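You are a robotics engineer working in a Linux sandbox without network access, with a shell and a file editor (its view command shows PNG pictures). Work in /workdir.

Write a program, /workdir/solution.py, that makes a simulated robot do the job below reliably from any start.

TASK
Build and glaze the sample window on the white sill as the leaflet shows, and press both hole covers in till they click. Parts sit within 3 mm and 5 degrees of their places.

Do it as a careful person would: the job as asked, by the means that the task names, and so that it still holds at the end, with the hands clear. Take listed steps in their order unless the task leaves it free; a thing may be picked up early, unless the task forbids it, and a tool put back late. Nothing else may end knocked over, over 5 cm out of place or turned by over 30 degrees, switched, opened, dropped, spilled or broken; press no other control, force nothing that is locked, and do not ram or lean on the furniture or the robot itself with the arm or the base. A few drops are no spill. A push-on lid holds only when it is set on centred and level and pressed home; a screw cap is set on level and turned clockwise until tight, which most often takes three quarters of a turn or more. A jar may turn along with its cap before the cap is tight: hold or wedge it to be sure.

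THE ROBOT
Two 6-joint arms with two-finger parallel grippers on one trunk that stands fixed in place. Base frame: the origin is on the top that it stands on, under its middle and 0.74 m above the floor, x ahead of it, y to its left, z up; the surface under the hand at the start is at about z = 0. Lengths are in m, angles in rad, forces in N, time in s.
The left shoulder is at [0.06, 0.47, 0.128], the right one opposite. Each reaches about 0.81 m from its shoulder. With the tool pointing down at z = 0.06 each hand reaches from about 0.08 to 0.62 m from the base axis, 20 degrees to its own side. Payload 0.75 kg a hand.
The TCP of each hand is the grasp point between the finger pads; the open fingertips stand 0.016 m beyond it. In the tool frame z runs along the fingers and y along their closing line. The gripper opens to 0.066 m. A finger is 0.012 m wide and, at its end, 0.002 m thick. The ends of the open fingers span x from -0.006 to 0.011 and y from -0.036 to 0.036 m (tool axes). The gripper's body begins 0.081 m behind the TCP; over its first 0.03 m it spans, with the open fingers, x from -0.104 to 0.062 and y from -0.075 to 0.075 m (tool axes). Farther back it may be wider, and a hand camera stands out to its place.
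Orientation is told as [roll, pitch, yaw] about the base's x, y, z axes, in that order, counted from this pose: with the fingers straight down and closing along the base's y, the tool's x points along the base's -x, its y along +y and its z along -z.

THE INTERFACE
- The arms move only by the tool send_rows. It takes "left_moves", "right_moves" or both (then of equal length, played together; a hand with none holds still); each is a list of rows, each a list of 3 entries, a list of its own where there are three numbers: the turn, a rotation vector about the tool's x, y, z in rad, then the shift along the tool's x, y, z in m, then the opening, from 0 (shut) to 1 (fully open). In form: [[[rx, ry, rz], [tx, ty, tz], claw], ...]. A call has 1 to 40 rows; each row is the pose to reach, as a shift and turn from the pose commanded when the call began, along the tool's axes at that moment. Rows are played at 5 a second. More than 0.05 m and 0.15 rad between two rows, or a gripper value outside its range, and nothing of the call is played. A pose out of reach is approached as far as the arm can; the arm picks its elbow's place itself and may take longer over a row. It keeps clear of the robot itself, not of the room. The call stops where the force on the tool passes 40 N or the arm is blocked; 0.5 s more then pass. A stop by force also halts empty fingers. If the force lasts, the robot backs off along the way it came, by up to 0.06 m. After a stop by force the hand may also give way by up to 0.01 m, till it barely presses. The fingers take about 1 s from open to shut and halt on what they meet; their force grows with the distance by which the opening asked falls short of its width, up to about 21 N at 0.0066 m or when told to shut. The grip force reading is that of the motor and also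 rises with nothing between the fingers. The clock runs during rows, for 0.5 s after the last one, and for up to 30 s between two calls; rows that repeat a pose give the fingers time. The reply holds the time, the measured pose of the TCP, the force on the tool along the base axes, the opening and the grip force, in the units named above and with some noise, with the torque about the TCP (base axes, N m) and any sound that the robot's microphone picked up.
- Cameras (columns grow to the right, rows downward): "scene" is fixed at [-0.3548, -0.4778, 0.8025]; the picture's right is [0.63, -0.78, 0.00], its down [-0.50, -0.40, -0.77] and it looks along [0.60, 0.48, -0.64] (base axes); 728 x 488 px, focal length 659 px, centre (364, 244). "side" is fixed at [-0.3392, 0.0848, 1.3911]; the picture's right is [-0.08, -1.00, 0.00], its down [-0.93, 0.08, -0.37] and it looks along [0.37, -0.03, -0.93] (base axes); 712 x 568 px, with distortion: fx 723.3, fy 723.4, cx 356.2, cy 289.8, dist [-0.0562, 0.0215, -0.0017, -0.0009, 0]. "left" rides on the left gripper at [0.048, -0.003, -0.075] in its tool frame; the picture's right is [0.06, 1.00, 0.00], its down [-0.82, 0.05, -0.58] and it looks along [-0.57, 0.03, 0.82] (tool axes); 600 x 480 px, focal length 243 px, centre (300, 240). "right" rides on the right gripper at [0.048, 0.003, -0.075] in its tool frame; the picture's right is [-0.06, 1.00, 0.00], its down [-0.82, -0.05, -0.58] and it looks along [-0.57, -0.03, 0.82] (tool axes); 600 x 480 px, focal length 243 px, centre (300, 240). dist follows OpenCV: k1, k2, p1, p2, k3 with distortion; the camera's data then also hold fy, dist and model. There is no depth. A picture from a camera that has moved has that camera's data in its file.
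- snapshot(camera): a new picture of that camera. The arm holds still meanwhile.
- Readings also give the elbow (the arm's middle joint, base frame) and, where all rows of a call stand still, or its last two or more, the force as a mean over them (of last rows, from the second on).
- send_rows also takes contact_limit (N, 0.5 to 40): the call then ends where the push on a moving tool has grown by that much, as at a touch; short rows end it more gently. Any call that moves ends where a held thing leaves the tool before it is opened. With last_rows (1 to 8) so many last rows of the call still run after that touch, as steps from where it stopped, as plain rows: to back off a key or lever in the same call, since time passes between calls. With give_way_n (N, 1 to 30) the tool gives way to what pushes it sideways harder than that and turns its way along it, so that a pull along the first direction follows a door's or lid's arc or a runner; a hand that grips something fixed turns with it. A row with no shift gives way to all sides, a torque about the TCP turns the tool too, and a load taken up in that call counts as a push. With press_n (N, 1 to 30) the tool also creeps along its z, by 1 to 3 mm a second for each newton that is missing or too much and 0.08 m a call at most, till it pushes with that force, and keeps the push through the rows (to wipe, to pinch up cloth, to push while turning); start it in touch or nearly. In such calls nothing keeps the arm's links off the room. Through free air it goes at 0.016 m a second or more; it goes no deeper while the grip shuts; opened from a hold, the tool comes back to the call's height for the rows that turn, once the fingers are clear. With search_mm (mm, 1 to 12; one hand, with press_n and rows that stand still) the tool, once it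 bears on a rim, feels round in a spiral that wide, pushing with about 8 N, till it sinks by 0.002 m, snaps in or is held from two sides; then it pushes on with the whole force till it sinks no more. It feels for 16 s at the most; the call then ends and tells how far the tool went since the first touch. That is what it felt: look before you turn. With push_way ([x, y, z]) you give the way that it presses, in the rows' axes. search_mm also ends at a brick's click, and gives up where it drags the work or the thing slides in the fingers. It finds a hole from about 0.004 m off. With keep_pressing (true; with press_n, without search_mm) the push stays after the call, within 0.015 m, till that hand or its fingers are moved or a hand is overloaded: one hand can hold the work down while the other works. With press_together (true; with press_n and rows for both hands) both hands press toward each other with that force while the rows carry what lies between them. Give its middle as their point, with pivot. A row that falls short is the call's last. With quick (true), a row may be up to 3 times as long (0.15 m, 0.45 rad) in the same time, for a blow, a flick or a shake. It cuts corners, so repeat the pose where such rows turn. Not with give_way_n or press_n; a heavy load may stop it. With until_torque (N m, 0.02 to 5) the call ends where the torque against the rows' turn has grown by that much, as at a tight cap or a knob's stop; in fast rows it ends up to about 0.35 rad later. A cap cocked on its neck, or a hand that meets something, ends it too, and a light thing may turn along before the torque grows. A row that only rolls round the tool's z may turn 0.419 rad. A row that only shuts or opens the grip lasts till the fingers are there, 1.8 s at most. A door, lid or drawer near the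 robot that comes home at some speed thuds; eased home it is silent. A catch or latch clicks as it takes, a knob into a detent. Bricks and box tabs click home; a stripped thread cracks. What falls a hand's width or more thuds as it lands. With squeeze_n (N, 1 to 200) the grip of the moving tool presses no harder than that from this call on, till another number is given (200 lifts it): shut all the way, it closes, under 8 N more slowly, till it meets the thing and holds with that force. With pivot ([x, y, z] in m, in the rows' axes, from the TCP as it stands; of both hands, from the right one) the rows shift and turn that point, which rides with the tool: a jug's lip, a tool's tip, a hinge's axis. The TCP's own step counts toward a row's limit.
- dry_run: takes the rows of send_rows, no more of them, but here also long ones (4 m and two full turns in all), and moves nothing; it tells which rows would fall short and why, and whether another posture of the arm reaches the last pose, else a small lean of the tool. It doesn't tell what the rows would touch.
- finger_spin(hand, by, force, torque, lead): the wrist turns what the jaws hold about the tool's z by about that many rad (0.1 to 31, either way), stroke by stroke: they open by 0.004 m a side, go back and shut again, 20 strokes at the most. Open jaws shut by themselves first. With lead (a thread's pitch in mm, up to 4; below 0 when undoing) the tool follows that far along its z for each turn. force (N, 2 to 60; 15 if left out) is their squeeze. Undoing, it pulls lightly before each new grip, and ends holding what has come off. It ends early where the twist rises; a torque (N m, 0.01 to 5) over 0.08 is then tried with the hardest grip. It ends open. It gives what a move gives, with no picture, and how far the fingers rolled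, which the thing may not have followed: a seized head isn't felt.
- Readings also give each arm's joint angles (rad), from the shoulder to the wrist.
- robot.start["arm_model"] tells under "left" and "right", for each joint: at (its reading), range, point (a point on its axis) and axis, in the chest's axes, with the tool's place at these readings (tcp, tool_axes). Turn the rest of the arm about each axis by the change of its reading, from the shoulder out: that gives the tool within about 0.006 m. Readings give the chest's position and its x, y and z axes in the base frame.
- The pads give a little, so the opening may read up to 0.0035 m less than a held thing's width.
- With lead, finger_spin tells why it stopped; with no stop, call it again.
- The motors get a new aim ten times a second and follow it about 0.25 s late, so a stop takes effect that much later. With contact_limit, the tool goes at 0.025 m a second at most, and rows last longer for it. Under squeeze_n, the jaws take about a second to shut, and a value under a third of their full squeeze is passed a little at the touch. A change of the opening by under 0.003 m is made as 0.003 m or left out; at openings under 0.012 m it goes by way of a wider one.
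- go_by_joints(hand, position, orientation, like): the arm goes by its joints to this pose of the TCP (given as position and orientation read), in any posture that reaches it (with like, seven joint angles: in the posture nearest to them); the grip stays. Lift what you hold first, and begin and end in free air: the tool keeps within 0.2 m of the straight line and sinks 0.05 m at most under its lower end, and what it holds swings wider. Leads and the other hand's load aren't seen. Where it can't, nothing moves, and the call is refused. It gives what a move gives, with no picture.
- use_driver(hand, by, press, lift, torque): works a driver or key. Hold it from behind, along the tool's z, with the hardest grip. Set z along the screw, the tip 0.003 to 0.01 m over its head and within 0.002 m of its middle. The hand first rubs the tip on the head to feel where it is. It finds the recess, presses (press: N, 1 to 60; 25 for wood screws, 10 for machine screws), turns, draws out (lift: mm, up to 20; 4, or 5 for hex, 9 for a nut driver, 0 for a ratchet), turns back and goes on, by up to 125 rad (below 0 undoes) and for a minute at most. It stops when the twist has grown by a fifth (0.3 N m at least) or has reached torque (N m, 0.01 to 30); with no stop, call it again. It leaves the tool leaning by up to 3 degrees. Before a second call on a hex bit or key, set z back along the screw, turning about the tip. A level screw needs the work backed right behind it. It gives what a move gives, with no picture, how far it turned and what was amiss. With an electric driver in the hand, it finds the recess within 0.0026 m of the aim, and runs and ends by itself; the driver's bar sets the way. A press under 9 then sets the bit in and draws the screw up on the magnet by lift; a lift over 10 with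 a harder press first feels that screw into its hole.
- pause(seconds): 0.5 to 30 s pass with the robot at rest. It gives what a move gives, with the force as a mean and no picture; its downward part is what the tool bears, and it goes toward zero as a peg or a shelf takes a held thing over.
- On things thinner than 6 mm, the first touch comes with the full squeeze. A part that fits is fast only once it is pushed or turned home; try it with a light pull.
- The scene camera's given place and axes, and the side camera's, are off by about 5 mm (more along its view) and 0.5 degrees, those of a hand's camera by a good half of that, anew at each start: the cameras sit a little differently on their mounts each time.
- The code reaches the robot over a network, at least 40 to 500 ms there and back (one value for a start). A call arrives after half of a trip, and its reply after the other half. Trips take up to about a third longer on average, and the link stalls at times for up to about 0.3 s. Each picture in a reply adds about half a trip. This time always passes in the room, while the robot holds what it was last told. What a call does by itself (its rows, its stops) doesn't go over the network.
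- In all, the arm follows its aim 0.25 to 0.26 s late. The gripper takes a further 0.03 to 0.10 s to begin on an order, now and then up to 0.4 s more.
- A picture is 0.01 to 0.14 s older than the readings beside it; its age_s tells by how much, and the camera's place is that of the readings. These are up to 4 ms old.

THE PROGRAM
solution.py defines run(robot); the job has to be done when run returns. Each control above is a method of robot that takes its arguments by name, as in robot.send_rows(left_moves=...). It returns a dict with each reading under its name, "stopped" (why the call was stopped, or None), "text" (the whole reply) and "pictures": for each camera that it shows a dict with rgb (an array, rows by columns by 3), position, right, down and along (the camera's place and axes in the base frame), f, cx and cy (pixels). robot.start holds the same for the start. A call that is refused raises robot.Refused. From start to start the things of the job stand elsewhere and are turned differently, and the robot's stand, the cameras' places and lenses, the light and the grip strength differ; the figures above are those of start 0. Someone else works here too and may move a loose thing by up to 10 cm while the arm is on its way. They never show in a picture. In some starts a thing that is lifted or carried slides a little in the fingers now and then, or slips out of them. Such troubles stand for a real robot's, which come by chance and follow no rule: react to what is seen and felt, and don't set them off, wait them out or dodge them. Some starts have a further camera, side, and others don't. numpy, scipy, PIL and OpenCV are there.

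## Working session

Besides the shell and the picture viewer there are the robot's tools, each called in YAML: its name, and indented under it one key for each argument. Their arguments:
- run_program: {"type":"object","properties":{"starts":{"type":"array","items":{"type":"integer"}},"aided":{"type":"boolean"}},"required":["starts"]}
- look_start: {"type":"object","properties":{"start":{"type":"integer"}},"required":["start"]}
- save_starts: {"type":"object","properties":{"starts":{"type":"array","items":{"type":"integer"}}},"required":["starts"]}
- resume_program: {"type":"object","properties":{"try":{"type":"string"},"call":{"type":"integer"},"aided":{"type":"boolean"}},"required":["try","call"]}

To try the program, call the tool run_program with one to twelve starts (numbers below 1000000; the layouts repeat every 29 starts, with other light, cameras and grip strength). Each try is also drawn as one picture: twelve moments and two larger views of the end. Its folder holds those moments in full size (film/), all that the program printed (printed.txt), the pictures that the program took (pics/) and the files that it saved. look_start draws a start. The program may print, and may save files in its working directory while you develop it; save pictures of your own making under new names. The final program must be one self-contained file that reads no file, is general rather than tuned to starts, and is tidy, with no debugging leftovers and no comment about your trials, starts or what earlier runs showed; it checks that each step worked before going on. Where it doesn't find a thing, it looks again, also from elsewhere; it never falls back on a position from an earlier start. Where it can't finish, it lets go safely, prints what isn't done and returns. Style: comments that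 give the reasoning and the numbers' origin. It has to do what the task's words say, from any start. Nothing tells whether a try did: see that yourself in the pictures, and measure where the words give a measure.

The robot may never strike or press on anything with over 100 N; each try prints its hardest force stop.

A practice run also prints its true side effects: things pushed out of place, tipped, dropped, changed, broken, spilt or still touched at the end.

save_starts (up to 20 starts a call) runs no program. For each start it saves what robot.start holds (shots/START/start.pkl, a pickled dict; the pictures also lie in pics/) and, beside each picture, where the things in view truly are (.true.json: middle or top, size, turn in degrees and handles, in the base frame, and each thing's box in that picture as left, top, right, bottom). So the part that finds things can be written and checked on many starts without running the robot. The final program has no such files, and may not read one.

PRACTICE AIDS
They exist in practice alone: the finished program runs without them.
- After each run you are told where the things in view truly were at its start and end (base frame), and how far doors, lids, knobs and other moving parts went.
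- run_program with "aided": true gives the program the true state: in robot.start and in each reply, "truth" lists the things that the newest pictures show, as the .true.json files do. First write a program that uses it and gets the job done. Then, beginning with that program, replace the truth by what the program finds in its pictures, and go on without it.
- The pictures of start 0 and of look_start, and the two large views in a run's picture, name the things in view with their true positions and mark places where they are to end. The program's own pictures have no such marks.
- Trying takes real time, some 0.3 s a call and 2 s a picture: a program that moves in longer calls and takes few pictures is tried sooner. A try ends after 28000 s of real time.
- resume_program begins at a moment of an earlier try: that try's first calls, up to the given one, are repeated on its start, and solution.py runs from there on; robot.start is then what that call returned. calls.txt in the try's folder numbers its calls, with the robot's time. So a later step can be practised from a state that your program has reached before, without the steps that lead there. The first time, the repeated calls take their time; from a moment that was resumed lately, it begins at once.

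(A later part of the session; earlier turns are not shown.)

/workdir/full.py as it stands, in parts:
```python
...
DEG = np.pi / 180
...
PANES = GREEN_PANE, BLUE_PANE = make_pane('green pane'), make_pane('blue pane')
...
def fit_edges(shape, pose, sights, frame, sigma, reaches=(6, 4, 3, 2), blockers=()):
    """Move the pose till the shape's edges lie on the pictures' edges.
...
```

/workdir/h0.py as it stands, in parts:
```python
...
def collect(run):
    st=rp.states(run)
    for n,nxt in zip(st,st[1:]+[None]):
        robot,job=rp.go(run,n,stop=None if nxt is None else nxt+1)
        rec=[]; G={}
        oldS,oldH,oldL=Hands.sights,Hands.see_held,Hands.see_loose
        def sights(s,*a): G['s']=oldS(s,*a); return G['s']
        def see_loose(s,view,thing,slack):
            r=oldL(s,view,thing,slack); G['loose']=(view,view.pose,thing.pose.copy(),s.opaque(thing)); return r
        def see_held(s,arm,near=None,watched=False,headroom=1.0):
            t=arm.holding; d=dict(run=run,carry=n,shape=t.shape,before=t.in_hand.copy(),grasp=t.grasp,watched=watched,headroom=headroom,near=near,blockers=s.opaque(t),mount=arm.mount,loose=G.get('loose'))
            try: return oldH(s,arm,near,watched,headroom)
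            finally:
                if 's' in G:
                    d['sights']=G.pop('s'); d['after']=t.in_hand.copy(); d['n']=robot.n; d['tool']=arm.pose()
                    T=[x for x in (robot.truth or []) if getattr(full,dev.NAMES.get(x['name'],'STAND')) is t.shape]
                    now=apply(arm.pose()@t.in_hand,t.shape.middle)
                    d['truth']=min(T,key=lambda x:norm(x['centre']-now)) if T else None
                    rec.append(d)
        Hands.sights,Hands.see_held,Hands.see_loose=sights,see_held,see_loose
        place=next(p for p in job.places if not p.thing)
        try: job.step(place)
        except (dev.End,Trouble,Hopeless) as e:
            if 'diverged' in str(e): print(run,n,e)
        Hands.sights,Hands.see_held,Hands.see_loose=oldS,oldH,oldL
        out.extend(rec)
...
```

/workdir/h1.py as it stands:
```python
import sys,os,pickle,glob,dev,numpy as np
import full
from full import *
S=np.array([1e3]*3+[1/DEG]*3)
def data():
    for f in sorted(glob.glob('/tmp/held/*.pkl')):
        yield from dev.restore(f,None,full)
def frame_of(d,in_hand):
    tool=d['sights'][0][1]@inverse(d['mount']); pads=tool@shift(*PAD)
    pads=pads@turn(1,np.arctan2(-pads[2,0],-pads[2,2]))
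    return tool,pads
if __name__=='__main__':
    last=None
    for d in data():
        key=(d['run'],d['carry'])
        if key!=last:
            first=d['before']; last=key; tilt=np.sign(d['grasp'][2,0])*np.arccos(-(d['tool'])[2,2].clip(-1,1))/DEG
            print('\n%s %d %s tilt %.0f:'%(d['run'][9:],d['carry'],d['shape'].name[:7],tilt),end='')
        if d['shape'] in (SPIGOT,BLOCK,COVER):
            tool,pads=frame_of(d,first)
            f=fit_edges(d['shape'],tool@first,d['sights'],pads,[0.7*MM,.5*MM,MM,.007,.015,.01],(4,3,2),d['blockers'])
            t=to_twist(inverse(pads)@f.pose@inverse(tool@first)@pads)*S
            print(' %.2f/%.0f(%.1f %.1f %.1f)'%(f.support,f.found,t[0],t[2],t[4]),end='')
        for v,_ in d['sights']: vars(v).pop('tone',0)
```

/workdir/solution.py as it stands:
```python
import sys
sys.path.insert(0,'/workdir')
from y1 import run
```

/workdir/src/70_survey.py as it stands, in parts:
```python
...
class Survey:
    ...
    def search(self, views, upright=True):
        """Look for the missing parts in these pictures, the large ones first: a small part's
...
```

```bash
cd /workdir && cat > st.py <<'E'
# insertion attempts per seat
import sys,glob,re,collections,numpy as np
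C=collections.defaultdict(list); verbose='-v' in sys.argv
for d in [x for a in sys.argv[1:] if a!='-v' for x in sorted(glob.glob('/workdir/runs/%03d_*'%int(a)))]:
    name=None
    for l in open(d+'/spy.txt'):
        m=re.match(r'(\d+) PLAN (.*?) (left|right) from.* tilt (\S+) w (\d+) .*direct',l)
        if 'PLAN' in l or 'TROUBLE' in l or 'seated' in l:
            if name and held:
                kind=re.sub(r'left |right |middle | \d|green |blue ','',name); C[kind].append(tries+1)
                if verbose and tries: print(d[14:],at,name,tilt,w,'|'.join(ats))
            name=None
        if m: at,name,_,tilt,w=m.groups(); tries=0; held=0; ats=[]; last=''
        elif name:
            a=re.search(r'AT \[(\S+ \S+ \S+)',l)
            if a: held+=1; last=a.group(1)
            z=re.search(r' dz (\S+)',l)
            if z and held and float(z.group(1))>9 and 'grip' not in prev: tries+=1; ats.append(last)
        prev=l
for k,v in C.items(): print(k,len(v),sorted(collections.Counter(v).items()))
E
python st.py -v 26 28
```

```text
026_start11 56 left spigot 23/23 28 -0.2 6.6 18.1|1.4 7.9 22.8
026_start11 213 setting block 2 15/15 26 0.9 -1.4 5.2
026_start11 431 blue pane 15/15 6 -1.3 -1.3 98.4
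026_start12 56 left spigot -22/-23 28 1.5 -0.7 19.6|0.7 -0.8 18.4|1.8 4.6 20.7
026_start4 468 left hole cover -30/-30 21 1.0 0.4 6.3
026_start6 416 blue pane -30/-30 6 1.8 -5.2 98.2
026_start9 81 middle spigot -15/-15 28 1.0 -0.3 18.2|1.4 0.1 18.5|0.8 4.3 21.0
026_start9 337 setting block 3 -15/-15 26 4.3 0.1 2.7|0.7 -0.5 3.8
026_start9 472 green pane -0/-0 6 1.9 -3.0 4.6|0.5 5.3 95.5|-0.9 3.5 97.2|1.3 -6.6 95.7|-1.6 5.2 97.5|-0.8 -9.2 94.4
026_start9 611 blue pane -15/-15 6 0.1 -3.9 4.4
028_start0 338 green pane -0/-0 6 -0.2 7.1 96.1
028_start13 185 setting block 3 -15/-15 26 2.5 -0.7 4.7
028_start15 97 middle spigot -7/-8 28 0.8 0.2 17.4
028_start15 199 setting block 1 8/8 26 0.3 -0.3 2.7
028_start5 153 setting block 1 8/8 26 -0.2 -0.5 3.5|-0.4 -0.9 3.8|3.4 -1.1 4.9|-1.3 -1.5 4.4|6.4 -1.3 11.2
028_start8 317 mullion -15/-15 36 2.7 0.7 27.7
028_start8 350 green pane -0/-0 6 -1.9 -0.2 99.1|-1.5 -0.6 99.7|-2.0 -1.3 98.5|-0.7 1.6 96.6
028_start8 447 green pane 0/0 6 2.1 -5.9 96.2
028_start8 492 blue pane -30/-30 6 14.9 1.3 97.0|-7.2 -4.3 100.4
028_start8 531 blue pane 0/0 6 1.1 14.6 95.5
spigot 49 [(1, 45), (2, 1), (3, 1), (4, 2)]
setting block 57 [(1, 52), (2, 3), (3, 1), (6, 1)]
stile 26 [(1, 26)]
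mullion 13 [(1, 12), (2, 1)]
pane 30 [(1, 21), (2, 6), (3, 1), (5, 1), (7, 1)]
head rail 13 [(1, 13)]
hole cover 26 [(1, 25), (2, 1)]
```

```bash
cd /workdir && python -c "
import cv2,numpy as np,glob
d='runs/028_start5/'
a=[cv2.imread(d+'o%03d.jpg'%n)[230:630,380:820] for n in (176,179,185,188)]
cv2.imwrite('v/a.png',cv2.resize(np.vstack([np.hstack(a[:2]),np.hstack(a[2:])]),None,fx=1.5,fy=1.5))"; grep "PLAN setting" runs/028_start5/spy.txt
```

```text
153 PLAN setting block 1 left from [ 57. 283.  10.] tilt 8/8 w 26 pad [0.0 5.5 13.0] cost 0.8 direct (5s, t=199)
```

View /workdir/v/a.png

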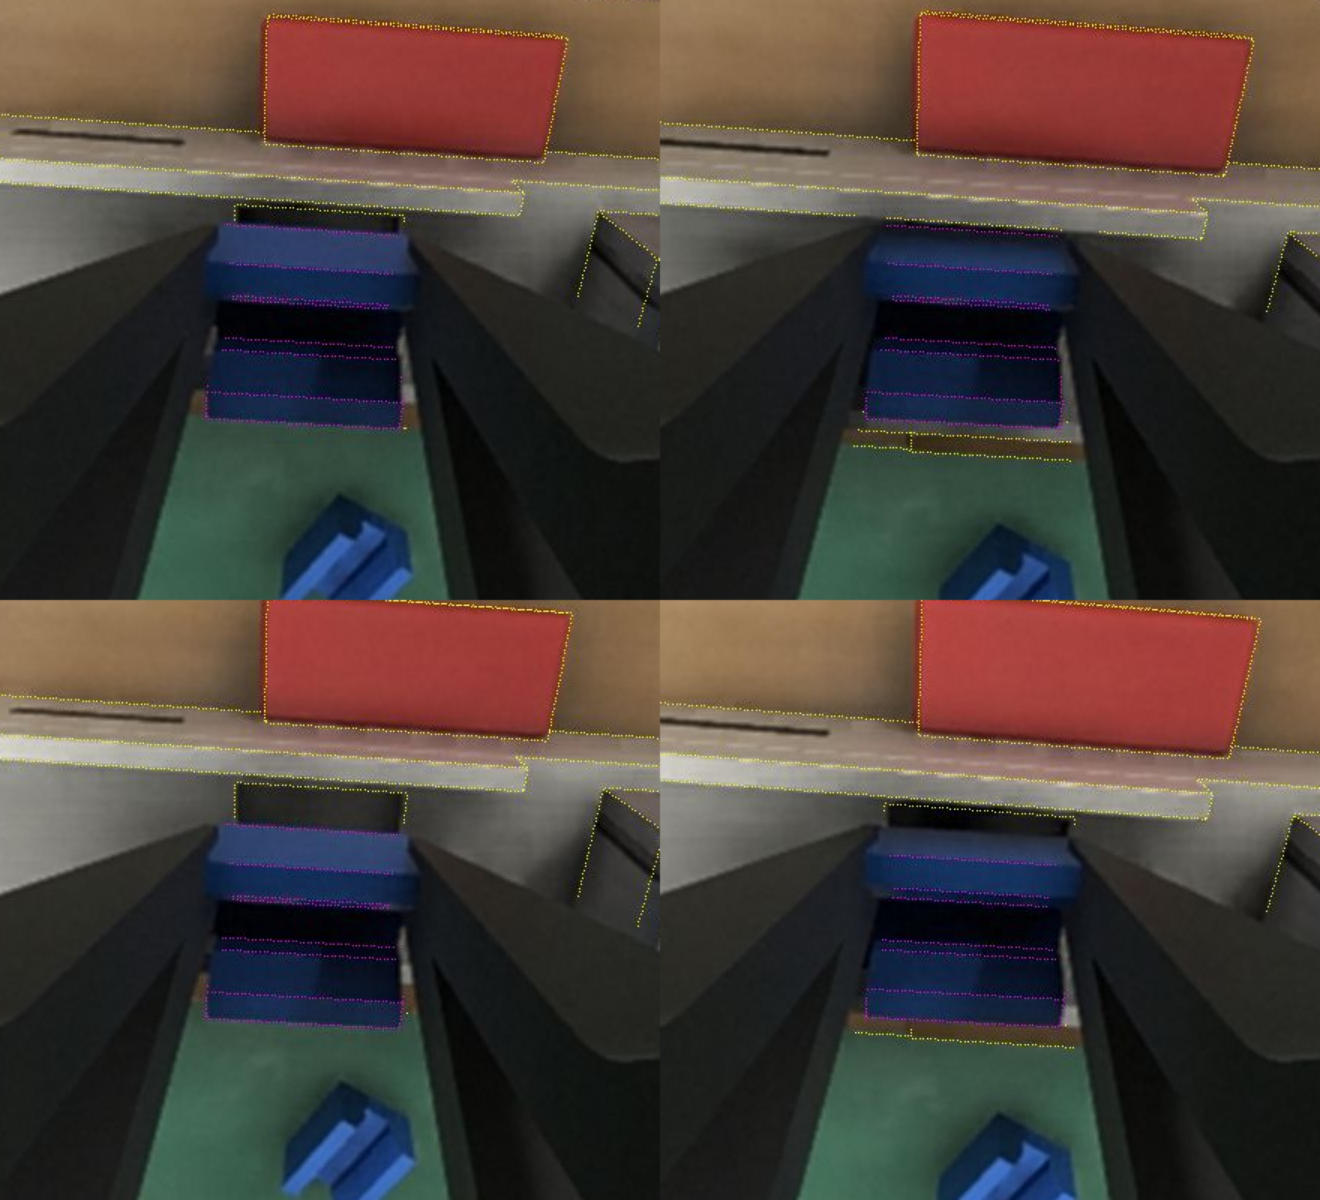

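```bash
cd /workdir && export OMP_NUM_THREADS=1 && rm -rf /tmp/full28 && cp -r src old/src_028 && python - <<'E'
s=open('h0.py').read()
s=s.replace("        robot,job=rp.go(run,n,stop=None if nxt is None else nxt+1)\n","        robot,job=rp.go(run,n,stop=None if nxt is None else nxt+1)\n        if len(sys.argv)>2 and next(p for p in job.places if not p.thing).shape not in PANES: continue\n")
s=s.replace("d=dict(run=run,","d=dict(clear=getattr(t,'clearness',0),run=run,")
open('h0.py','w').write(s)
E
time (for s in 0 2 8 10 13 14 15; do echo 028_start$s; done | xargs -P2 -I{} python h0.py {} panes)
cat > h5.py <<'E'
from h1 import *
last=None
for d in data():
    if d['shape'] not in PANES or not d['watched'] or not d['truth']: continue
    key=(d['run'],d['carry'])
    if key!=last: last=key; print('\n%s %d %s:'%(d['run'][1:3]+d['run'][9:],d['carry'],d['shape'].name[:1]),end='')
    tool,pads=frame_of(d,d['after']); p=tool@d['after']
    f=[fit_edges(d['shape'],p,[s],pads,[1e-5]*6,(2,),d['blockers']) for s in d['sights']]
    print(' %.0f,%.0f/%.0f t%.0f:%d'%(f[0].support*100,f[1].support*100,f[1].found,np.arccos(min(p[2,2],1))/DEG,d['truth']['tilt']),end='')
    for v,_ in d['sights']: vars(v).pop('tone',0)
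E
python h5.py | cut -c1-220
```

```text
028_start2 15
028_start0 15
028_start10 11
028_start13 11
028_start14 11
028_start8 49
028_start15 12

261 339 g: 87,88/92 t1:1 84,98/102 t0:0 86,98/101 t0:0 62,75/63 t0:0 67,65/38 t1:0
261 370 b: 81,95/116 t0:1 83,95/115 t1:1 83,80/96 t1:0 80,80/59 t1:1 66,89/41 t1:2
2611 377 g: 91,72/95 t1:1 92,69/84 t0:1 83,81/136 t0:0 86,66/44 t1:1 86,74/36 t1:2 89,76/33 t1:0
2611 431 b: 80,84/66 t1:1 77,56/48 t2:1 79,79/77 t6:5 78,62/57 t2:4 75,79/67 t4:4 74,75/66 t0:1 74,77/73 t0:0 78,85/61 t0:0 74,66/26 t2:0
263 331 g: 80,48/75 t2:1 73,79/113 t1:1 87,56/74 t1:1 80,49/58 t0:0 79,60/28 t0:1 77,52/20 t2:0 81,52/21 t3:0
263 370 b: 79,83/107 t2:1 83,85/123 t0:0 83,76/111 t0:0 79,84/68 t0:0 89,53/27 t0:0 81,51/27 t0:0
264 376 g: 84,87/99 t2:1 85,91/110 t0:1 88,91/109 t1:1 75,78/75 t1:1 70,69/40 t1:0
264 407 b: 87,97/123 t1:1 84,81/103 t1:1 87,78/93 t0:0 88,48/34 t1:1 71,72/34 t0:0
266 384 g: 87,85/100 t1:1 90,89/74 t0:0 88,90/76 t0:0 71,82/74 t1:0 64,70/29 t0:0
266 416 b: 83,72/88 t1:1 84,70/84 t0:0 84,68/79 t1:1 85,64/78 t3:3 87,67/82 t3:3 86,55/67 t0:1 85,70/83 t1:1 84,59/45 t0:1 72,67/33 t2:1 67,31/15 t1:0
269 472 g: 89,80/139 t0:1 84,68/130 t0:1 84,69/121 t1:1 70,70/53 t1:0 76,43/20 t1:0 73,47/26 t1:0 89,57/103 t1:1 88,52/102 t1:0 86,72/119 t7:7 86,77/130 t5:5 82,86/160 t6:5 88,85/157 t0:0 84,79/139 t2:2 87,76/132 t4:4 88
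269 569 g: 88,90/154 t0:0 84,94/154 t0:1 91,89/149 t0:0 70,90/52 t1:0 68,96/31 t1:0
269 611 b: 87,92/103 t1:1 86,84/99 t0:0 86,71/116 t1:1 77,65/56 t1:0 68,50/31 t0:1 72,42/23 t1:0 82,80/109 t2:2 87,75/91 t1:0 82,84/134 t0:1 74,65/56 t1:0 69,42/21 t2:0 72,38/20 t1:0
280 338 g: 86,76/104 t2:1 87,73/112 t0:1 86,63/97 t7:6 87,54/81 t8:6 87,66/95 t8:6 84,56/83 t0:2 79,61/93 t1:1 80,69/55 t0:1 78,68/33 t1:0 79,69/34 t1:0
280 397 b: 82,66/55 t1:1 83,74/64 t0:0 83,75/75 t0:1 78,73/71 t1:1 77,66/33 t0:0
2810 299 g: 79,89/115 t2:1 77,77/82 t0:1 71,91/133 t0:1 80,91/79 t0:1 70,77/41 t1:1 72,72/36 t1:0
2810 334 b: 75,84/103 t1:2 69,79/99 t0:1 67,79/90 t0:1 85,74/64 t1:0 96,85/50 t0:0
2813 328 g: 86,93/135 t1:1 87,84/89 t0:1 81,87/89 t1:1 73,75/62 t1:0 70,70/38 t0:0
2813 360 b: 78,92/110 t1:1 74,88/109 t0:1 80,79/90 t0:1 67,54/41 t2:1 74,45/22 t1:1 70,47/22 t1:0
2814 347 g: 89,71/81 t1:1 87,68/79 t0:0 90,71/81 t0:0 73,79/74 t0:0 67,71/43 t0:0
2814 379 b: 81,84/104 t2:2 85,86/105 t0:0 79,85/113 t1:0 82,41/31 t1:1 69,45/22 t1:0 72,45/20 t1:0
2815 364 g: 71,44/33 t1:1 76,67/54 t1:1 74,61/57 t0:1 62,80/75 t1:1 66,49/25 t1:0 67,32/18 t1:0
2815 399 b: 68,71/87 t1:1 66,56/68 t1:0 62,51/75 t0:0 58,36/27 t1:0 68,24/11 t1:0 68,29/13 t0:0
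282 307 g: 85,76/67 t1:1 85,74/69 t0:0 87,75/73 t0:0 78,71/52 t0:1 71,59/15 t0:0
282 339 g: 85,79/71 t1:0 80,81/81 t1:1 85,81/85 t1:0 76,79/71 t0:0 67,59/25 t1:0
282 371 b: 83,89/108 t1:1 60,90/113 t0:1 64,69/75 t0:1 65,61/49 t0:1 60,73/38 t1:1
288 350 g: 88,20/12 t1:1 85,33/25 t0:0 80,42/34 t1:3 81,47/38 t1:6 80,55/43 t1:3 76,50/40 t1:6 81,46/34 t2:6 81,36/28 t2:4 76,40/32 t1:8 65,42/33 t1:7 73,48/37 t1:7 84,41/30 t1:6 82,47/43 t3:10 82,47/43 t3:9 70,35/26 t3:
288 438 g: 77,88/153 t0:0 77,86/101 t0:0 83,80/94 t1:1 85,79/90 t4:5 80,94/112 t5:5 78,92/108 t0:0 78,95/105 t1:1 84,84/70 t1:0 77,74/39 t0:0
288 492 b: 78,59/70 t4:3 77,68/83 t1:0 65,69/100 t2:2 77,35/53 t2:6 81,49/68 t3:6 80,95/122 t5:5
288 522 b: 83,55/75 t1:0 86,29/54 t1:1 84,32/59 t2:2 90,87/161 t10:9 92,89/125 t10:10 92,88/119 t0:0 90,91/107 t1:0 76,67/42 t1:1 81,43/16 t1:0 79,21/8 t2:0
real	0m44.569s
user	1m21.390s
sys	0m5.305s
```

```bash
cd /workdir; ls; wc -l src/*; cat dev.py; cat y1.py
```

```text
__pycache__
a1.py
a2.py
a3.py
b1.py
b1b.py
b2.py
b3.py
b4.py
b5.py
base.py
bund.py
c1.py
cal0.py
cv.py
d1.py
d2.py
d3.py
d4.py
d5.py
dev.py
e1.py
e2.py
e3.py
e4.py
ed.py
ef.py
ex0.py
f1.py
from.json
full.py
g1.py
g2.py
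g3.py
g4.py
g5.py
g6.py
g7.py
geo.py
h0.py
h1.py
h2.py
h3.py
h4.py
h5.py
k0.py
k1.py
lag.py
lag2.py
lg.py
m1.py
m2.py
mon.py
msill.py
old
p1.py
pics
r1.py
rp.py
runs
shots
show.sh
sillfit.pkl
sillfit2.pkl
sim.py
sm.sh
solution.py
sp.sh
spy.py
src
st.py
start0
sv.py
t1.py
t2.py
t3.py
t4.py
t5.py
tr.py
v
w1.py
w2.py
w3.py
w4.py
x1.py
x2.py
x3.py
x4.py
x5.py
x6.py
x7.py
x8.py
x9.py
y1.py
y2.py
z1.json
z1.py
   150 src/10_geom.py
   257 src/20_shapes.py
   299 src/30_vision.py
   164 src/40_arm.py
   296 src/50_room.py
   108 src/60_calib.py
   235 src/65_find.py
   130 src/70_survey.py
   225 src/80_plan.py
    41 src/85_places.py
   262 src/90_hands.py
    95 src/95_job.py
  2262 total
import glob, os, pickle, signal, time, sys, numpy as np, cv2
np.set_printoptions(precision=2,suppress=True,linewidth=200)
def source(upto='99'):
    return ''.join(open(f).read() for f in sorted(glob.glob('/workdir/src/*.py')) if os.path.basename(f)[:2]<=upto)
def load(g,upto='99'):
    for f in sorted(glob.glob('/workdir/src/*.py')):
        if os.path.basename(f)[:2]<=upto: exec(compile(open(f).read(),f,'exec'),g)
class Refused(Exception): pass
class Still:
    Refused=Refused
    def __init__(s,start): s.start=start
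def draw(g,view,camera,shape,pose,im=None,sc=1,col=(255,0,255),blockers=()):
    if im is None: im=cv2.resize(view.rgb[...,::-1],None,fx=sc,fy=sc,interpolation=cv2.INTER_CUBIC)
    _,uv,_=g['edge_samples'](view,camera,shape,pose,blockers,spacing=2.5/sc); q=((uv+.5)*sc-.5).round().astype(int); im[q[:,1],q[:,0]]=col
    return im
def build(upto='99'):
    open('/workdir/full.py','w').write(source(upto))
def pack(r):
    r=dict(r)
    if r.get('pictures'): r['pictures']={k:{**c,'rgb':cv2.imencode('.png',np.asarray(c['rgb']),[cv2.IMWRITE_PNG_COMPRESSION,1])[1]} for k,c in r['pictures'].items()}
    return r
def unpack(r):
    r=dict(r)
    if r.get('pictures'): r['pictures']={k:{**c,'rgb':cv2.imdecode(c['rgb'],1)} for k,c in r['pictures'].items()}
    return r
def alarm(*a): raise End('dev alarm')
class Logged:
    def __init__(s,robot,n=0,limit=400,seconds=900):
        s.limit=limit; s.seconds=seconds; s.t0=time.time(); signal.signal(signal.SIGALRM,alarm); signal.alarm(int(seconds+900)); s.r=robot; s.start=robot.start; s.Refused=robot.Refused; s.f=open('log.pkl','wb'); s.n=n; s.put('start',{},robot.start); s.truth=robot.start.get('truth')
    def put(s,name,k,r): pickle.dump((name,k,pack(r)),s.f); s.f.flush()
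    def __getattr__(s,name):
        if name.startswith('_'): raise AttributeError(name)
        def f(**k):
            s.n+=1
            if s.n>s.limit or time.time()-s.t0>s.seconds: raise End('dev limit: %d calls, %.0f s'%(s.n,time.time()-s.t0))
            try: r=getattr(s.r,name)(**k)
            except s.Refused as e: s.put(name,k,{'refused':str(e)}); raise
            s.put(name,k,r)
            if name=='snapshot': s.truth=r.get('truth')
            return r
        return f
def rundir(run): return glob.glob('/workdir/runs/%03d_*'%run)[0] if isinstance(run,int) else run
def readlog(run):
    out=[]; f=open(rundir(run)+'/log.pkl','rb')
    while True:
        try: out.append(pickle.load(f))
        except EOFError: return out
class End(BaseException): pass
class Replay:
    Refused=Refused
    def __init__(s,run,n=0,stop=None):
        s.L=readlog(run); s.start=unpack(s.L[0][2]); s.n=n; s.stop=stop; s.truth=s.start.get('truth')
    def __getattr__(s,name):
        if name.startswith('_'): raise AttributeError(name)
        def f(**k):
            s.n+=1
            if s.n>=len(s.L) or s.n==s.stop: raise End('end of log at %d'%s.n)
            nm,kk,r=s.L[s.n]
            if nm!=name or set(k)!=set(kk): raise End('diverged at %d: %s %s for %s %s'%(s.n,name,list(k),nm,list(kk)))
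            if 'refused' in r: raise Refused(r['refused'])
            if name=='snapshot': s.truth=r.get('truth')
            return unpack(r)
        return f
def save(obj,path,mod):
    class P(pickle.Pickler):
        def persistent_id(s,o):
            if isinstance(o,(Logged,Replay,Still)): return 'robot'
            if isinstance(o,mod.Shape): return 'shape:'+o.name
        def reducer_override(s,o):
            if isinstance(o,mod.View): [vars(o).pop(k,0) for k in('classes','tone','_classes')]
            return NotImplemented
    with open(path,'wb') as f: P(f).dump(obj)
def restore(path,robot,mod):
    shapes={v.name:v for v in vars(mod).values() if isinstance(v,mod.Shape)}
    class U(pickle.Unpickler):
        def persistent_load(s,p): return robot if p=='robot' else shapes[p[6:]]
    return U(open(path,'rb')).load()
def stub(module):
    build(); open('/workdir/solution.py','w').write("import sys\nsys.path.insert(0,'/workdir')\nfrom %s import run\n"%module)
NAMES={'frame spigot':'SPIGOT','white window stile':'STILE','white window mullion':'MULLION','blue setting block':'BLOCK','green tinted pane':'GREEN_PANE','blue tinted pane':'BLUE_PANE','white head rail':'RAIL','black hole cover':'COVER'}
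def truth(mod,things):
    out=[]
    for t in things:
        if t['name'] in NAMES:
            sh=getattr(mod,NAMES[t['name']]); out.append((sh,mod.shift(*t['centre'])@mod.turn(2,t['yaw']*mod.DEG)@mod.shift(*-sh.middle)))
    return out
import spy,dev,full,sys,os,json
FROM=json.load(open('/workdir/from.json'))
def run(robot):
    if FROM:
        robot=dev.Logged(robot,n=int(FROM[-7:-4]),limit=2500,seconds=2400); job=dev.restore(FROM,robot,full)
    else:
        robot=dev.Logged(robot,limit=1500,seconds=2400); job=full.Job(robot)
    spy.install(robot,job)
    try: job.run()
    finally: sys.stdout.flush()
```

```bash
cd /workdir; cat src/90_hands*
```

```text
# ---------------------------------------------------------------------------
# Taking, carrying and seating parts
# ---------------------------------------------------------------------------

TIPS = np.array([3.5, 0, 16.3]) * MM    # the middle of the shut fingertips, in the tool frame


def offset(pose, goal):
    """By how much pose misses goal: the shift of its origin and the turn, in the base's axes."""
    return np.r_[pose[:3, 3] - goal[:3, 3], to_twist(pose @ inverse(goal))[3:]]


def between_pads(in_hand, grasp):
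    """The part's pose in the tool once the pads have centred it and turned it square to them."""
    twist = to_twist(shift(*-PAD) @ in_hand @ grasp @ shift(*PAD)) * [1, 0, 1, 0, 1, 0]
    return shift(*PAD) @ from_twist(twist) @ shift(*-PAD) @ inverse(grasp)


class Hands:
    def __init__(self, room, jig, places):
        self.room, self.jig, self.places = room, jig, places

    def move(self, arm, goal, **options):
        stopped = arm.glide(goal, **options)
        if stopped:
            raise Trouble(stopped)

    def see_loose(self, view, thing, slack):
        """Correct a resting part's pose from a close picture."""
        sights, blockers = [(view, view.pose)], self.opaque(thing)
        reaches = (12, 8, 6, 4, 3, 2) if slack > 3 * MM else (6, 4, 3, 2)
        steps = np.array([[0, 0], [1, 0], [-1, 0], [0, 1], [0, -1]]) * slack
        fit = best_fit((resting_fit(thing.shape, shift(*step) @ thing.pose, sights, slack, reaches, blockers)
                        for step in steps), 0.65)
        if fit.merit < 0.45:
            thing.lose()
            raise Trouble(f'the {thing.shape.name} is not where it was')
        thing.pose, thing.clearness = fit.pose, fit.merit

    def see_window(self, view, near):
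        """The correction that brings this picture's arm into line with the sill, near that point."""
        room = self.room
        built = joined([(JIG, np.eye(4))] + [(p.shape, p.pose) for p in self.places if p.thing])
        blockers = [(a.holding.shape, a.pose() @ a.holding.in_hand) for a in room.arms if a.holding]
        blockers += self.opaque(*[thing for thing in room.things if thing.fixed])
        fit = fit_edges(built, self.jig.pose, [(view, view.pose)], shift(*near),
                        [3 * MM, 3 * MM, 2 * MM, 0.01, 0.01, 0.01], (8, 6, 4, 3, 2), blockers)
        return self.jig.pose @ inverse(fit.pose) if fit.merit > 0.4 else np.eye(4)

    def sights(self, arm, near, watched):
        """New pictures with their cameras' poses, brought into line with the sill near that point.
        A watching hand sees what the working one can't: how far a long part, which that one's
        camera sees end on, sticks out each way."""
        views = [arm.look()] + [self.room.other(arm).look() for _ in range(watched)]
        for view in views:
            view.blockers = [self.room.hand(self.room.other(view.arm))]
        return [(view, view.pose if near is None else self.see_window(view, near) @ view.pose) for view in views]

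    def opaque(self, *but):
        return [(shape, pose) for shape, pose in self.room.blockers(*but) if shape not in PANES]

    def see_held(self, arm, near=None, watched=False, headroom=1.0):
        """Correct the pose of a part in the hand, where it may have slid down by up to headroom,
        been pushed up or swung between the pads. Tells the correction for the arm near that
        point of the window."""
        thing, sights = arm.holding, self.sights(arm, near, watched)
        tool, blockers = sights[0][1] @ inverse(arm.mount), self.opaque(thing)
        pads = tool @ shift(*PAD)
        pads = pads @ turn(1, np.arctan2(-pads[2, 0], -pads[2, 2]))     # z as nearly down as the pads allow
        square = inverse(pads) @ tool @ between_pads(thing.in_hand, thing.grasp)
        # One camera's depth is 2 mm unsure, and must not pass for a slide to the side.
        sigma = np.array([(2 if watched else 0.7) * MM, 0.5 * MM, 2 * MM, 0.007, 0.04, 0.01])

        def fits(slides, swings):
            for slide, swing in itertools.product(slides, swings):
                start = pads @ shift(z=slide * MM) @ turn(1, swing * DEG) @ square
                yield fit_edges(thing.shape, start, sights, pads, sigma, (10, 7, 5, 3, 2), blockers)

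        def change(fit):
            """In units of what the edges can't tell from no change: 1.5 mm and 2 degrees."""
            moved = to_twist(inverse(pads) @ fit.pose @ inverse(square))
            return max(norm(moved[:3]) / (1.5 * MM), abs(moved[4]) / (2 * DEG)), moved[2]

        def merit(fit):
            """A slide is rare, so it has to fit clearly better; and the pads must still be on the part."""
            size, down = change(fit)
            if down > headroom or box_distance(apply(inverse(fit.pose), pads[None, :3, 3]), thing.shape.bulk) > 9 * MM:
                return 0
            return fit.merit - 0.1 * ramp(size, 1, 3)

        # The camera rides with the part. So if its edges show where they did, and about as
        # clearly, it hasn't moved; a wider search could only mistake the background for it.
        fit = fit_edges(thing.shape, pads @ square, sights, pads, sigma * [1, 1, 0.5, 1, 0.4, 1], (4, 3, 2), blockers)
        if fit.merit < max(0.8 * thing.clearness, 0.45) or change(fit)[0] > 1:
            fit, score = best_of(itertools.chain([fit], fits((0, 5, 10, 15, 20, -5, -10), [0])), merit,
                                 max(0.95 * thing.clearness, 0.75))
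            if score < 0.75 * thing.clearness:
                fit, score = best_of([fit, *fits((0, 7, 14, -7, -15), (-6, 6, -13, 13, -22, 22))], merit)
            if score < 0.38:
                raise Trouble(f'the {thing.shape.name} does not show in the hand as it should')
        thing.clearness = (thing.clearness + fit.merit) / 2
        thing.in_hand = inverse(tool) @ fit.pose
        return sights[0][1] @ inverse(sights[0][0].pose)

    def take(self, carry):
        """Tells whether the part was taken; it isn't if it stands otherwise than the plan supposed."""
        room, arm, thing = self.room, carry.arm, carry.thing
        thing.pose = carry.start
        room.park(room.other(arm))
        arm.opening = carry.width + SPARE
        room.travel(arm, arm.solve(thing.pose @ carry.grasp @ shift(z=-BACK_OFF)))
        self.see_loose(arm.look(), thing, 6 * MM)
        if thing.shape is COVER and abs(thing.pose[2, 2]) > 0.9:    # round, so its turn means nothing
            thing.pose = shift(*(thing.pose - carry.start)[:3, 3]) @ carry.start
        moved = offset(thing.pose, carry.start)
        if norm(moved[:3]) > 8 * MM or norm(moved[3:]) > 8 * DEG:
            return False
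        for back in (0.024, 0.01, 0.0):
            self.move(arm, thing.pose @ carry.grasp @ shift(z=-back))
        self.see_loose(arm.look(), thing, 2 * MM)
        arm.grip(0)
        # The pads give by up to 3.5 mm.
        if not -3.7 * MM < arm.gap - carry.width < 1.5 * MM:
            raise Trouble(f'the fingers did not close on the {thing.shape.name}')
        arm.holding, thing.grasp = thing, carry.grasp
        thing.in_hand = between_pads(inverse(arm.pose()) @ thing.pose, carry.grasp)
        self.move(arm, shift(z=carry.rise) @ arm.pose())
        return True

    def let_go(self, arm, spare):
        thing = arm.holding
        thing.pose = arm.pose() @ thing.in_hand
        arm.grip(arm.gap + MM + spare)
        arm.holding = thing.in_hand = None
        self.move(arm, arm.pose() @ shift(z=-BACK_OFF), pace=0.008)

    def over(self, arm, pose, height):
        """The tool's pose that has the held part at that height over pose."""
        return shift(z=height) @ pose @ inverse(arm.holding.in_hand)

    def set_down(self, arm, pose):
        thing = arm.holding
        self.room.travel(arm, arm.solve(self.over(arm, pose, 0.035)))
        try:
            self.see_held(arm)
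        except Trouble:
            # If it has slid, it meets the table early, which only pushes it back up.
            thing.in_hand = inverse(thing.grasp)
        for height in (0.018, 0.008):
            self.move(arm, self.over(arm, pose, height), pace=0.008)
        self.move(arm, self.over(arm, pose, -0.001), pace=0.005, free=False)
        self.let_go(arm, SPARE)
        thing.pose = pose
        self.see_loose(arm.look(), thing, 4 * MM)

    def seat(self, arm, seat, place):
        """Lower the held part into its place, looking again at each stage: the arm's errors
        change with its posture, and the part may slide in the fingers at any time."""
        room, thing, entry = self.room, arm.holding, place.entry
        rim = apply(seat, [0, 0, entry])
        heights = entry + np.array([0.03, 0.02, 0.013])
        hover = max(heights[in_range(arm.solve(self.over(arm, seat, heights)))], default=heights[-1])
        room.travel(arm, arm.solve(self.over(arm, seat, hover)))
        watched = place.watched and room.watch(arm, rim, yaw_of(self.jig.pose), hover)
        pose = seat     # the seat as this arm has to aim for it

        def miss():
            return offset(arm.pose() @ thing.in_hand, pose)

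        def look():
            nonlocal pose
            pose = inverse(self.see_held(arm, rim, watched, max(miss()[2], 0) + 3 * MM)) @ seat

        def is_in(height):
            """Whether no corner is further than height from where it belongs: a part that has
            caught on a rim swings between the pads, and its other side sinks on."""
            look()
            proud = apply(arm.pose() @ thing.in_hand, thing.shape.corners) - apply(pose, thing.shape.corners)
            return proud[:, 2].max() < height and norm(miss()[:2]) < 5 * MM and norm(miss()[3:5]) < 6 * DEG

        def insert(aside):
            def lower(height, **options):
                self.move(arm, shift(*aside) @ self.over(arm, pose, height), **options)

            def push(height, harder, past, surely_past):
                """A chamfer takes up to 15 N to guide a part in against the joints' friction."""
                lower(height, pace=0.005, free=False)
                if is_in(past):
                    return True
                lower(height - harder, pace=0.005, free=False)
                return is_in(surely_past)

            lower(entry + 0.013)
            look()
            lower(entry + 0.005)
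            if entry > 0.01 and not push(entry - 0.007, 0.004, entry - 0.003, entry - 0.004):
                return False
            if entry > 0.02:
                lower(0.016, pace=0.008, free=False)
                look()
            # Pushed hard and this near, it is past every rim; a clear pane's height shows no better than that.
            return push(-0.002, 0.003, 2 * MM, min(9 * MM, 0.55 * entry))

        look()
        # The pads centre the part along their closing line. Across that the picture may be off by
        # more than the chamfers take up (2 mm), so further tries aim to either side.
        across = np.cross(arm.pose()[:3, 1], Z)
        for aside in (0, 0, 1.8, -1.8, 3.5, -3.5):
            if insert(aside * MM * across):
                self.let_go(arm, place.spare)
                return self.check_seated(arm, thing, seat, place, watched)
            self.move(arm, shift(z=min(entry + 0.02, hover) - miss()[2]) @ arm.pose())
            look()
        raise Trouble(f'the {place.name} does not go in')

    def check_seated(self, arm, thing, seat, place, watched):
        sights = self.sights(arm, apply(seat, [0, 0, place.entry]), watched)
        frame = shift(*apply(seat, thing.shape.middle))
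        fit = best_fit((fit_edges(thing.shape, shift(z=up * MM) @ seat, sights, frame,
                                  [0.5 * MM, 0.5 * MM, 2 * MM, 0.01, 0.01, 0.01], (6, 4, 3, 2), self.opaque(thing))
                        for up in (0, 4, 8)), 0.7)
        miss = offset(fit.pose, seat)
        if fit.merit < 0.4:
            thing.lose()
            raise Trouble(f'the {place.name} does not show in its place')
        thing.pose = fit.pose
        if norm(miss[:3]) > 2.7 * MM or norm(miss[3:5]) > 4 * DEG:
            raise Trouble(f'the {place.name} does not sit right')
        thing.pose, thing.fixed, place.thing = seat, True, thing

    def press(self, arm, place):
        """Push a cover home with the shut fingertips, a little harder each time, till it clicks.
        The soft arm presses with about 2 N for each millimetre that it is aimed too deep."""
        link, top = self.room.link, apply(self.jig.pose @ place.pose, [0, 0, COVER_TOP * MM])
        arm.grip(0)
        aim = apply(inverse(self.see_window(arm.look(), top)), top)
        tool = shift(*(aim - apply(arm.pose(), TIPS))) @ arm.pose()
        for height in (0.018, 0.007):
            self.move(arm, shift(z=height) @ tool)
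        for depth in np.arange(0.002, 0.033, 0.003):
            stopped = arm.glide(shift(z=-depth) @ tool, pace=0.005, free=False)
            if stopped or link.clicks > place.clicks_before:
                break
        self.move(arm, shift(z=0.035) @ tool)

    def recover(self, arm):
        """After a step went wrong: end with the hand empty and clear of what it worked on."""
        thing = arm.holding
        if thing and arm.gap < 3 * MM:
            thing.pose = arm.pose() @ thing.in_hand
            thing.lose()
            arm.holding = thing.in_hand = None
        elif thing:
            pose = resting_place(self.room, arm)
            if pose is None:
                raise Hopeless(f'there is no room to set the {thing.shape.name} down')
            self.set_down(arm, pose)
        elif arm.opening == 0 and arm.gap > 3 * MM:
            arm.grip(arm.gap + SPARE)
            arm.glide(arm.pose() @ shift(z=-BACK_OFF))
```

```bash
cd /workdir; cat src/95_job* src/85_places*
```

```text
# ---------------------------------------------------------------------------
# The job
# ---------------------------------------------------------------------------

class Job:
    def __init__(self, robot):
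        self.room = Room(robot)
        self.survey = Survey(self.room)
        self.places = window()
        self.hands = Hands(self.room, self.survey.jig, self.places)
        self.latest = None      # the part that was last taken

    def planner(self, part, place):
        return Planner(self.room, part, place, self.survey.jig.pose @ place.pose)

    def plan(self, place):
        """Like parts are shared out from left to right, as their places are."""
        loose = [part for part in self.survey.parts if not part.fixed]
        own = [part for part in loose if part.shape is place.shape]
        own.sort(key=lambda part: (part is not self.latest, -part.middle()[1]))
        for part in own:
            carry = self.planner(part, place).choose()
            if carry:
                return carry
        # Other parts stand too close for the hand: set one aside.
        skin = apply(own[0].pose, place.shape.skin)
        gaps = {other: box_distance(apply(inverse(other.pose), skin), other.shape.bulk)
                for other in loose if other is not own[0]}
        for other in sorted(gaps, key=gaps.get):
            its_place = next(p for p in self.places if p.shape is other.shape and not p.thing)
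            carry = gaps[other] < 0.08 and self.planner(other, its_place).by_the_table(RESTS[other.shape][0])
            if carry:
                return carry
        raise Hopeless(f'no hand can bring the {place.name} to its place')

    def step(self, place):
        """One carry toward filling this place."""
        hands, room = self.hands, self.room
        for arm in room.arms:
            hands.recover(arm)
        self.survey.find_missing()
        carry = self.plan(place)
        self.latest = carry.thing
        try:
            if not hands.take(carry):
                return
        except Trouble:
            carry.thing.failed.append((carry.arm, carry.start @ carry.grasp))
            raise
        carry.thing.failed.clear()
        if not carry.place:
            return hands.set_down(carry.arm, carry.pose)
        place.clicks_before = room.link.clicks
        hands.seat(carry.arm, carry.pose, place)
        for _ in range(3):
            if place.shape is COVER and room.link.clicks == place.clicks_before:
                hands.press(carry.arm, place)
        place.done = place.shape is not COVER or room.link.clicks > place.clicks_before

    def fill(self, place):
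        for _ in range(12):
            if place.thing:
                return
            try:
                self.step(place)
            except Trouble as trouble:
                print(f'{place.name}: {trouble}')
        if not place.thing:
            raise Hopeless(f'the {place.name} could not be seated')

    def finish(self):
        for arm in self.room.arms:
            try:
                self.hands.recover(arm)
                self.room.park(arm)
            except (Trouble, Hopeless) as trouble:
                print(f'The {arm.side} hand could not be put away: {trouble}')

    def run(self):
        try:
            if self.survey.calibration is None:
                self.survey.run()
            for place in self.places:
                self.fill(place)
        except Exception as trouble:    # whatever it is, the hands must still be put away
            print(f'Stopped: {trouble!r}')
        self.finish()
        undone = [place.name for place in self.places if not place.done]
        print('Not done: ' + ', '.join(undone) if undone else 'The window is built and both covers have clicked.')


def run(robot):
    Job(robot).run()


# ---------------------------------------------------------------------------
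# The window, as the leaflet shows it
# ---------------------------------------------------------------------------

class Place:
    """Where a part belongs, in the sill's frame (mm).

    entry: how far over its seat it first meets what takes it. spare: how much wider than the
    part the fingers may open there."""

    def __init__(self, name, shape, y, z, yaw, entry, spare=12):
        self.name, self.shape, self.entry, self.spare = name, shape, entry * MM, spare * MM
        self.pose = shift(0, y * MM, z * MM) @ turn(2, yaw * DEG)
        self.watched = shape in (*PANES, RAIL)
        self.thing = None       # the part, once it is seated
        self.clicks_before = 0  # how many clicks had been heard when it was brought
        self.done = False


def window():
    """The places in the leaflet's order. Left is the robot's left, toward +y."""
    posts = {'left': SOCKET_Y, 'middle': 0, 'right': -SOCKET_Y}
    block_z = SILL_TOP - RECESS_DEPTH
    rail_z = SILL_TOP + POST_HEIGHT - RAIL_SHOULDER
    places = [Place(f'{side} spigot', SPIGOT, y, SILL_TOP - SOCKET_DEPTH, 90, SOCKET_DEPTH)
              for side, y in posts.items()]
    places += [Place(f'setting block {n + 1}', BLOCK, y, block_z, 90, RECESS_DEPTH, spare=3.5)
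               for n, y in enumerate(reversed(RECESS_Y))]
    places += [Place(f'{side} stile', STILE, posts[side], SILL_TOP, yaw, 46 - SOCKET_DEPTH)
               for side, yaw in (('left', -90), ('right', 90))]
    places.append(Place('mullion', MULLION, 0, SILL_TOP, 90, 46 - SOCKET_DEPTH))
    pane_z = block_z + 7.7
    places += [Place(shape.name, shape, y / 2, pane_z, 90, SILL_TOP + POST_HEIGHT - pane_z)
               for shape, y in ((GREEN_PANE, SOCKET_Y), (BLUE_PANE, -SOCKET_Y))]
    places.append(Place('head rail', RAIL, 0, rail_z, 90, RAIL_SHOULDER))
    # Till it is pressed, a cover rests on its catch, 2 mm short of home.
    places += [Place(f'{side} hole cover', COVER, posts[side], rail_z + RAIL_TOP - COVER_STEM + 2, 0, COVER_STEM - 2)
               for side in ('left', 'right')]
    return places
```

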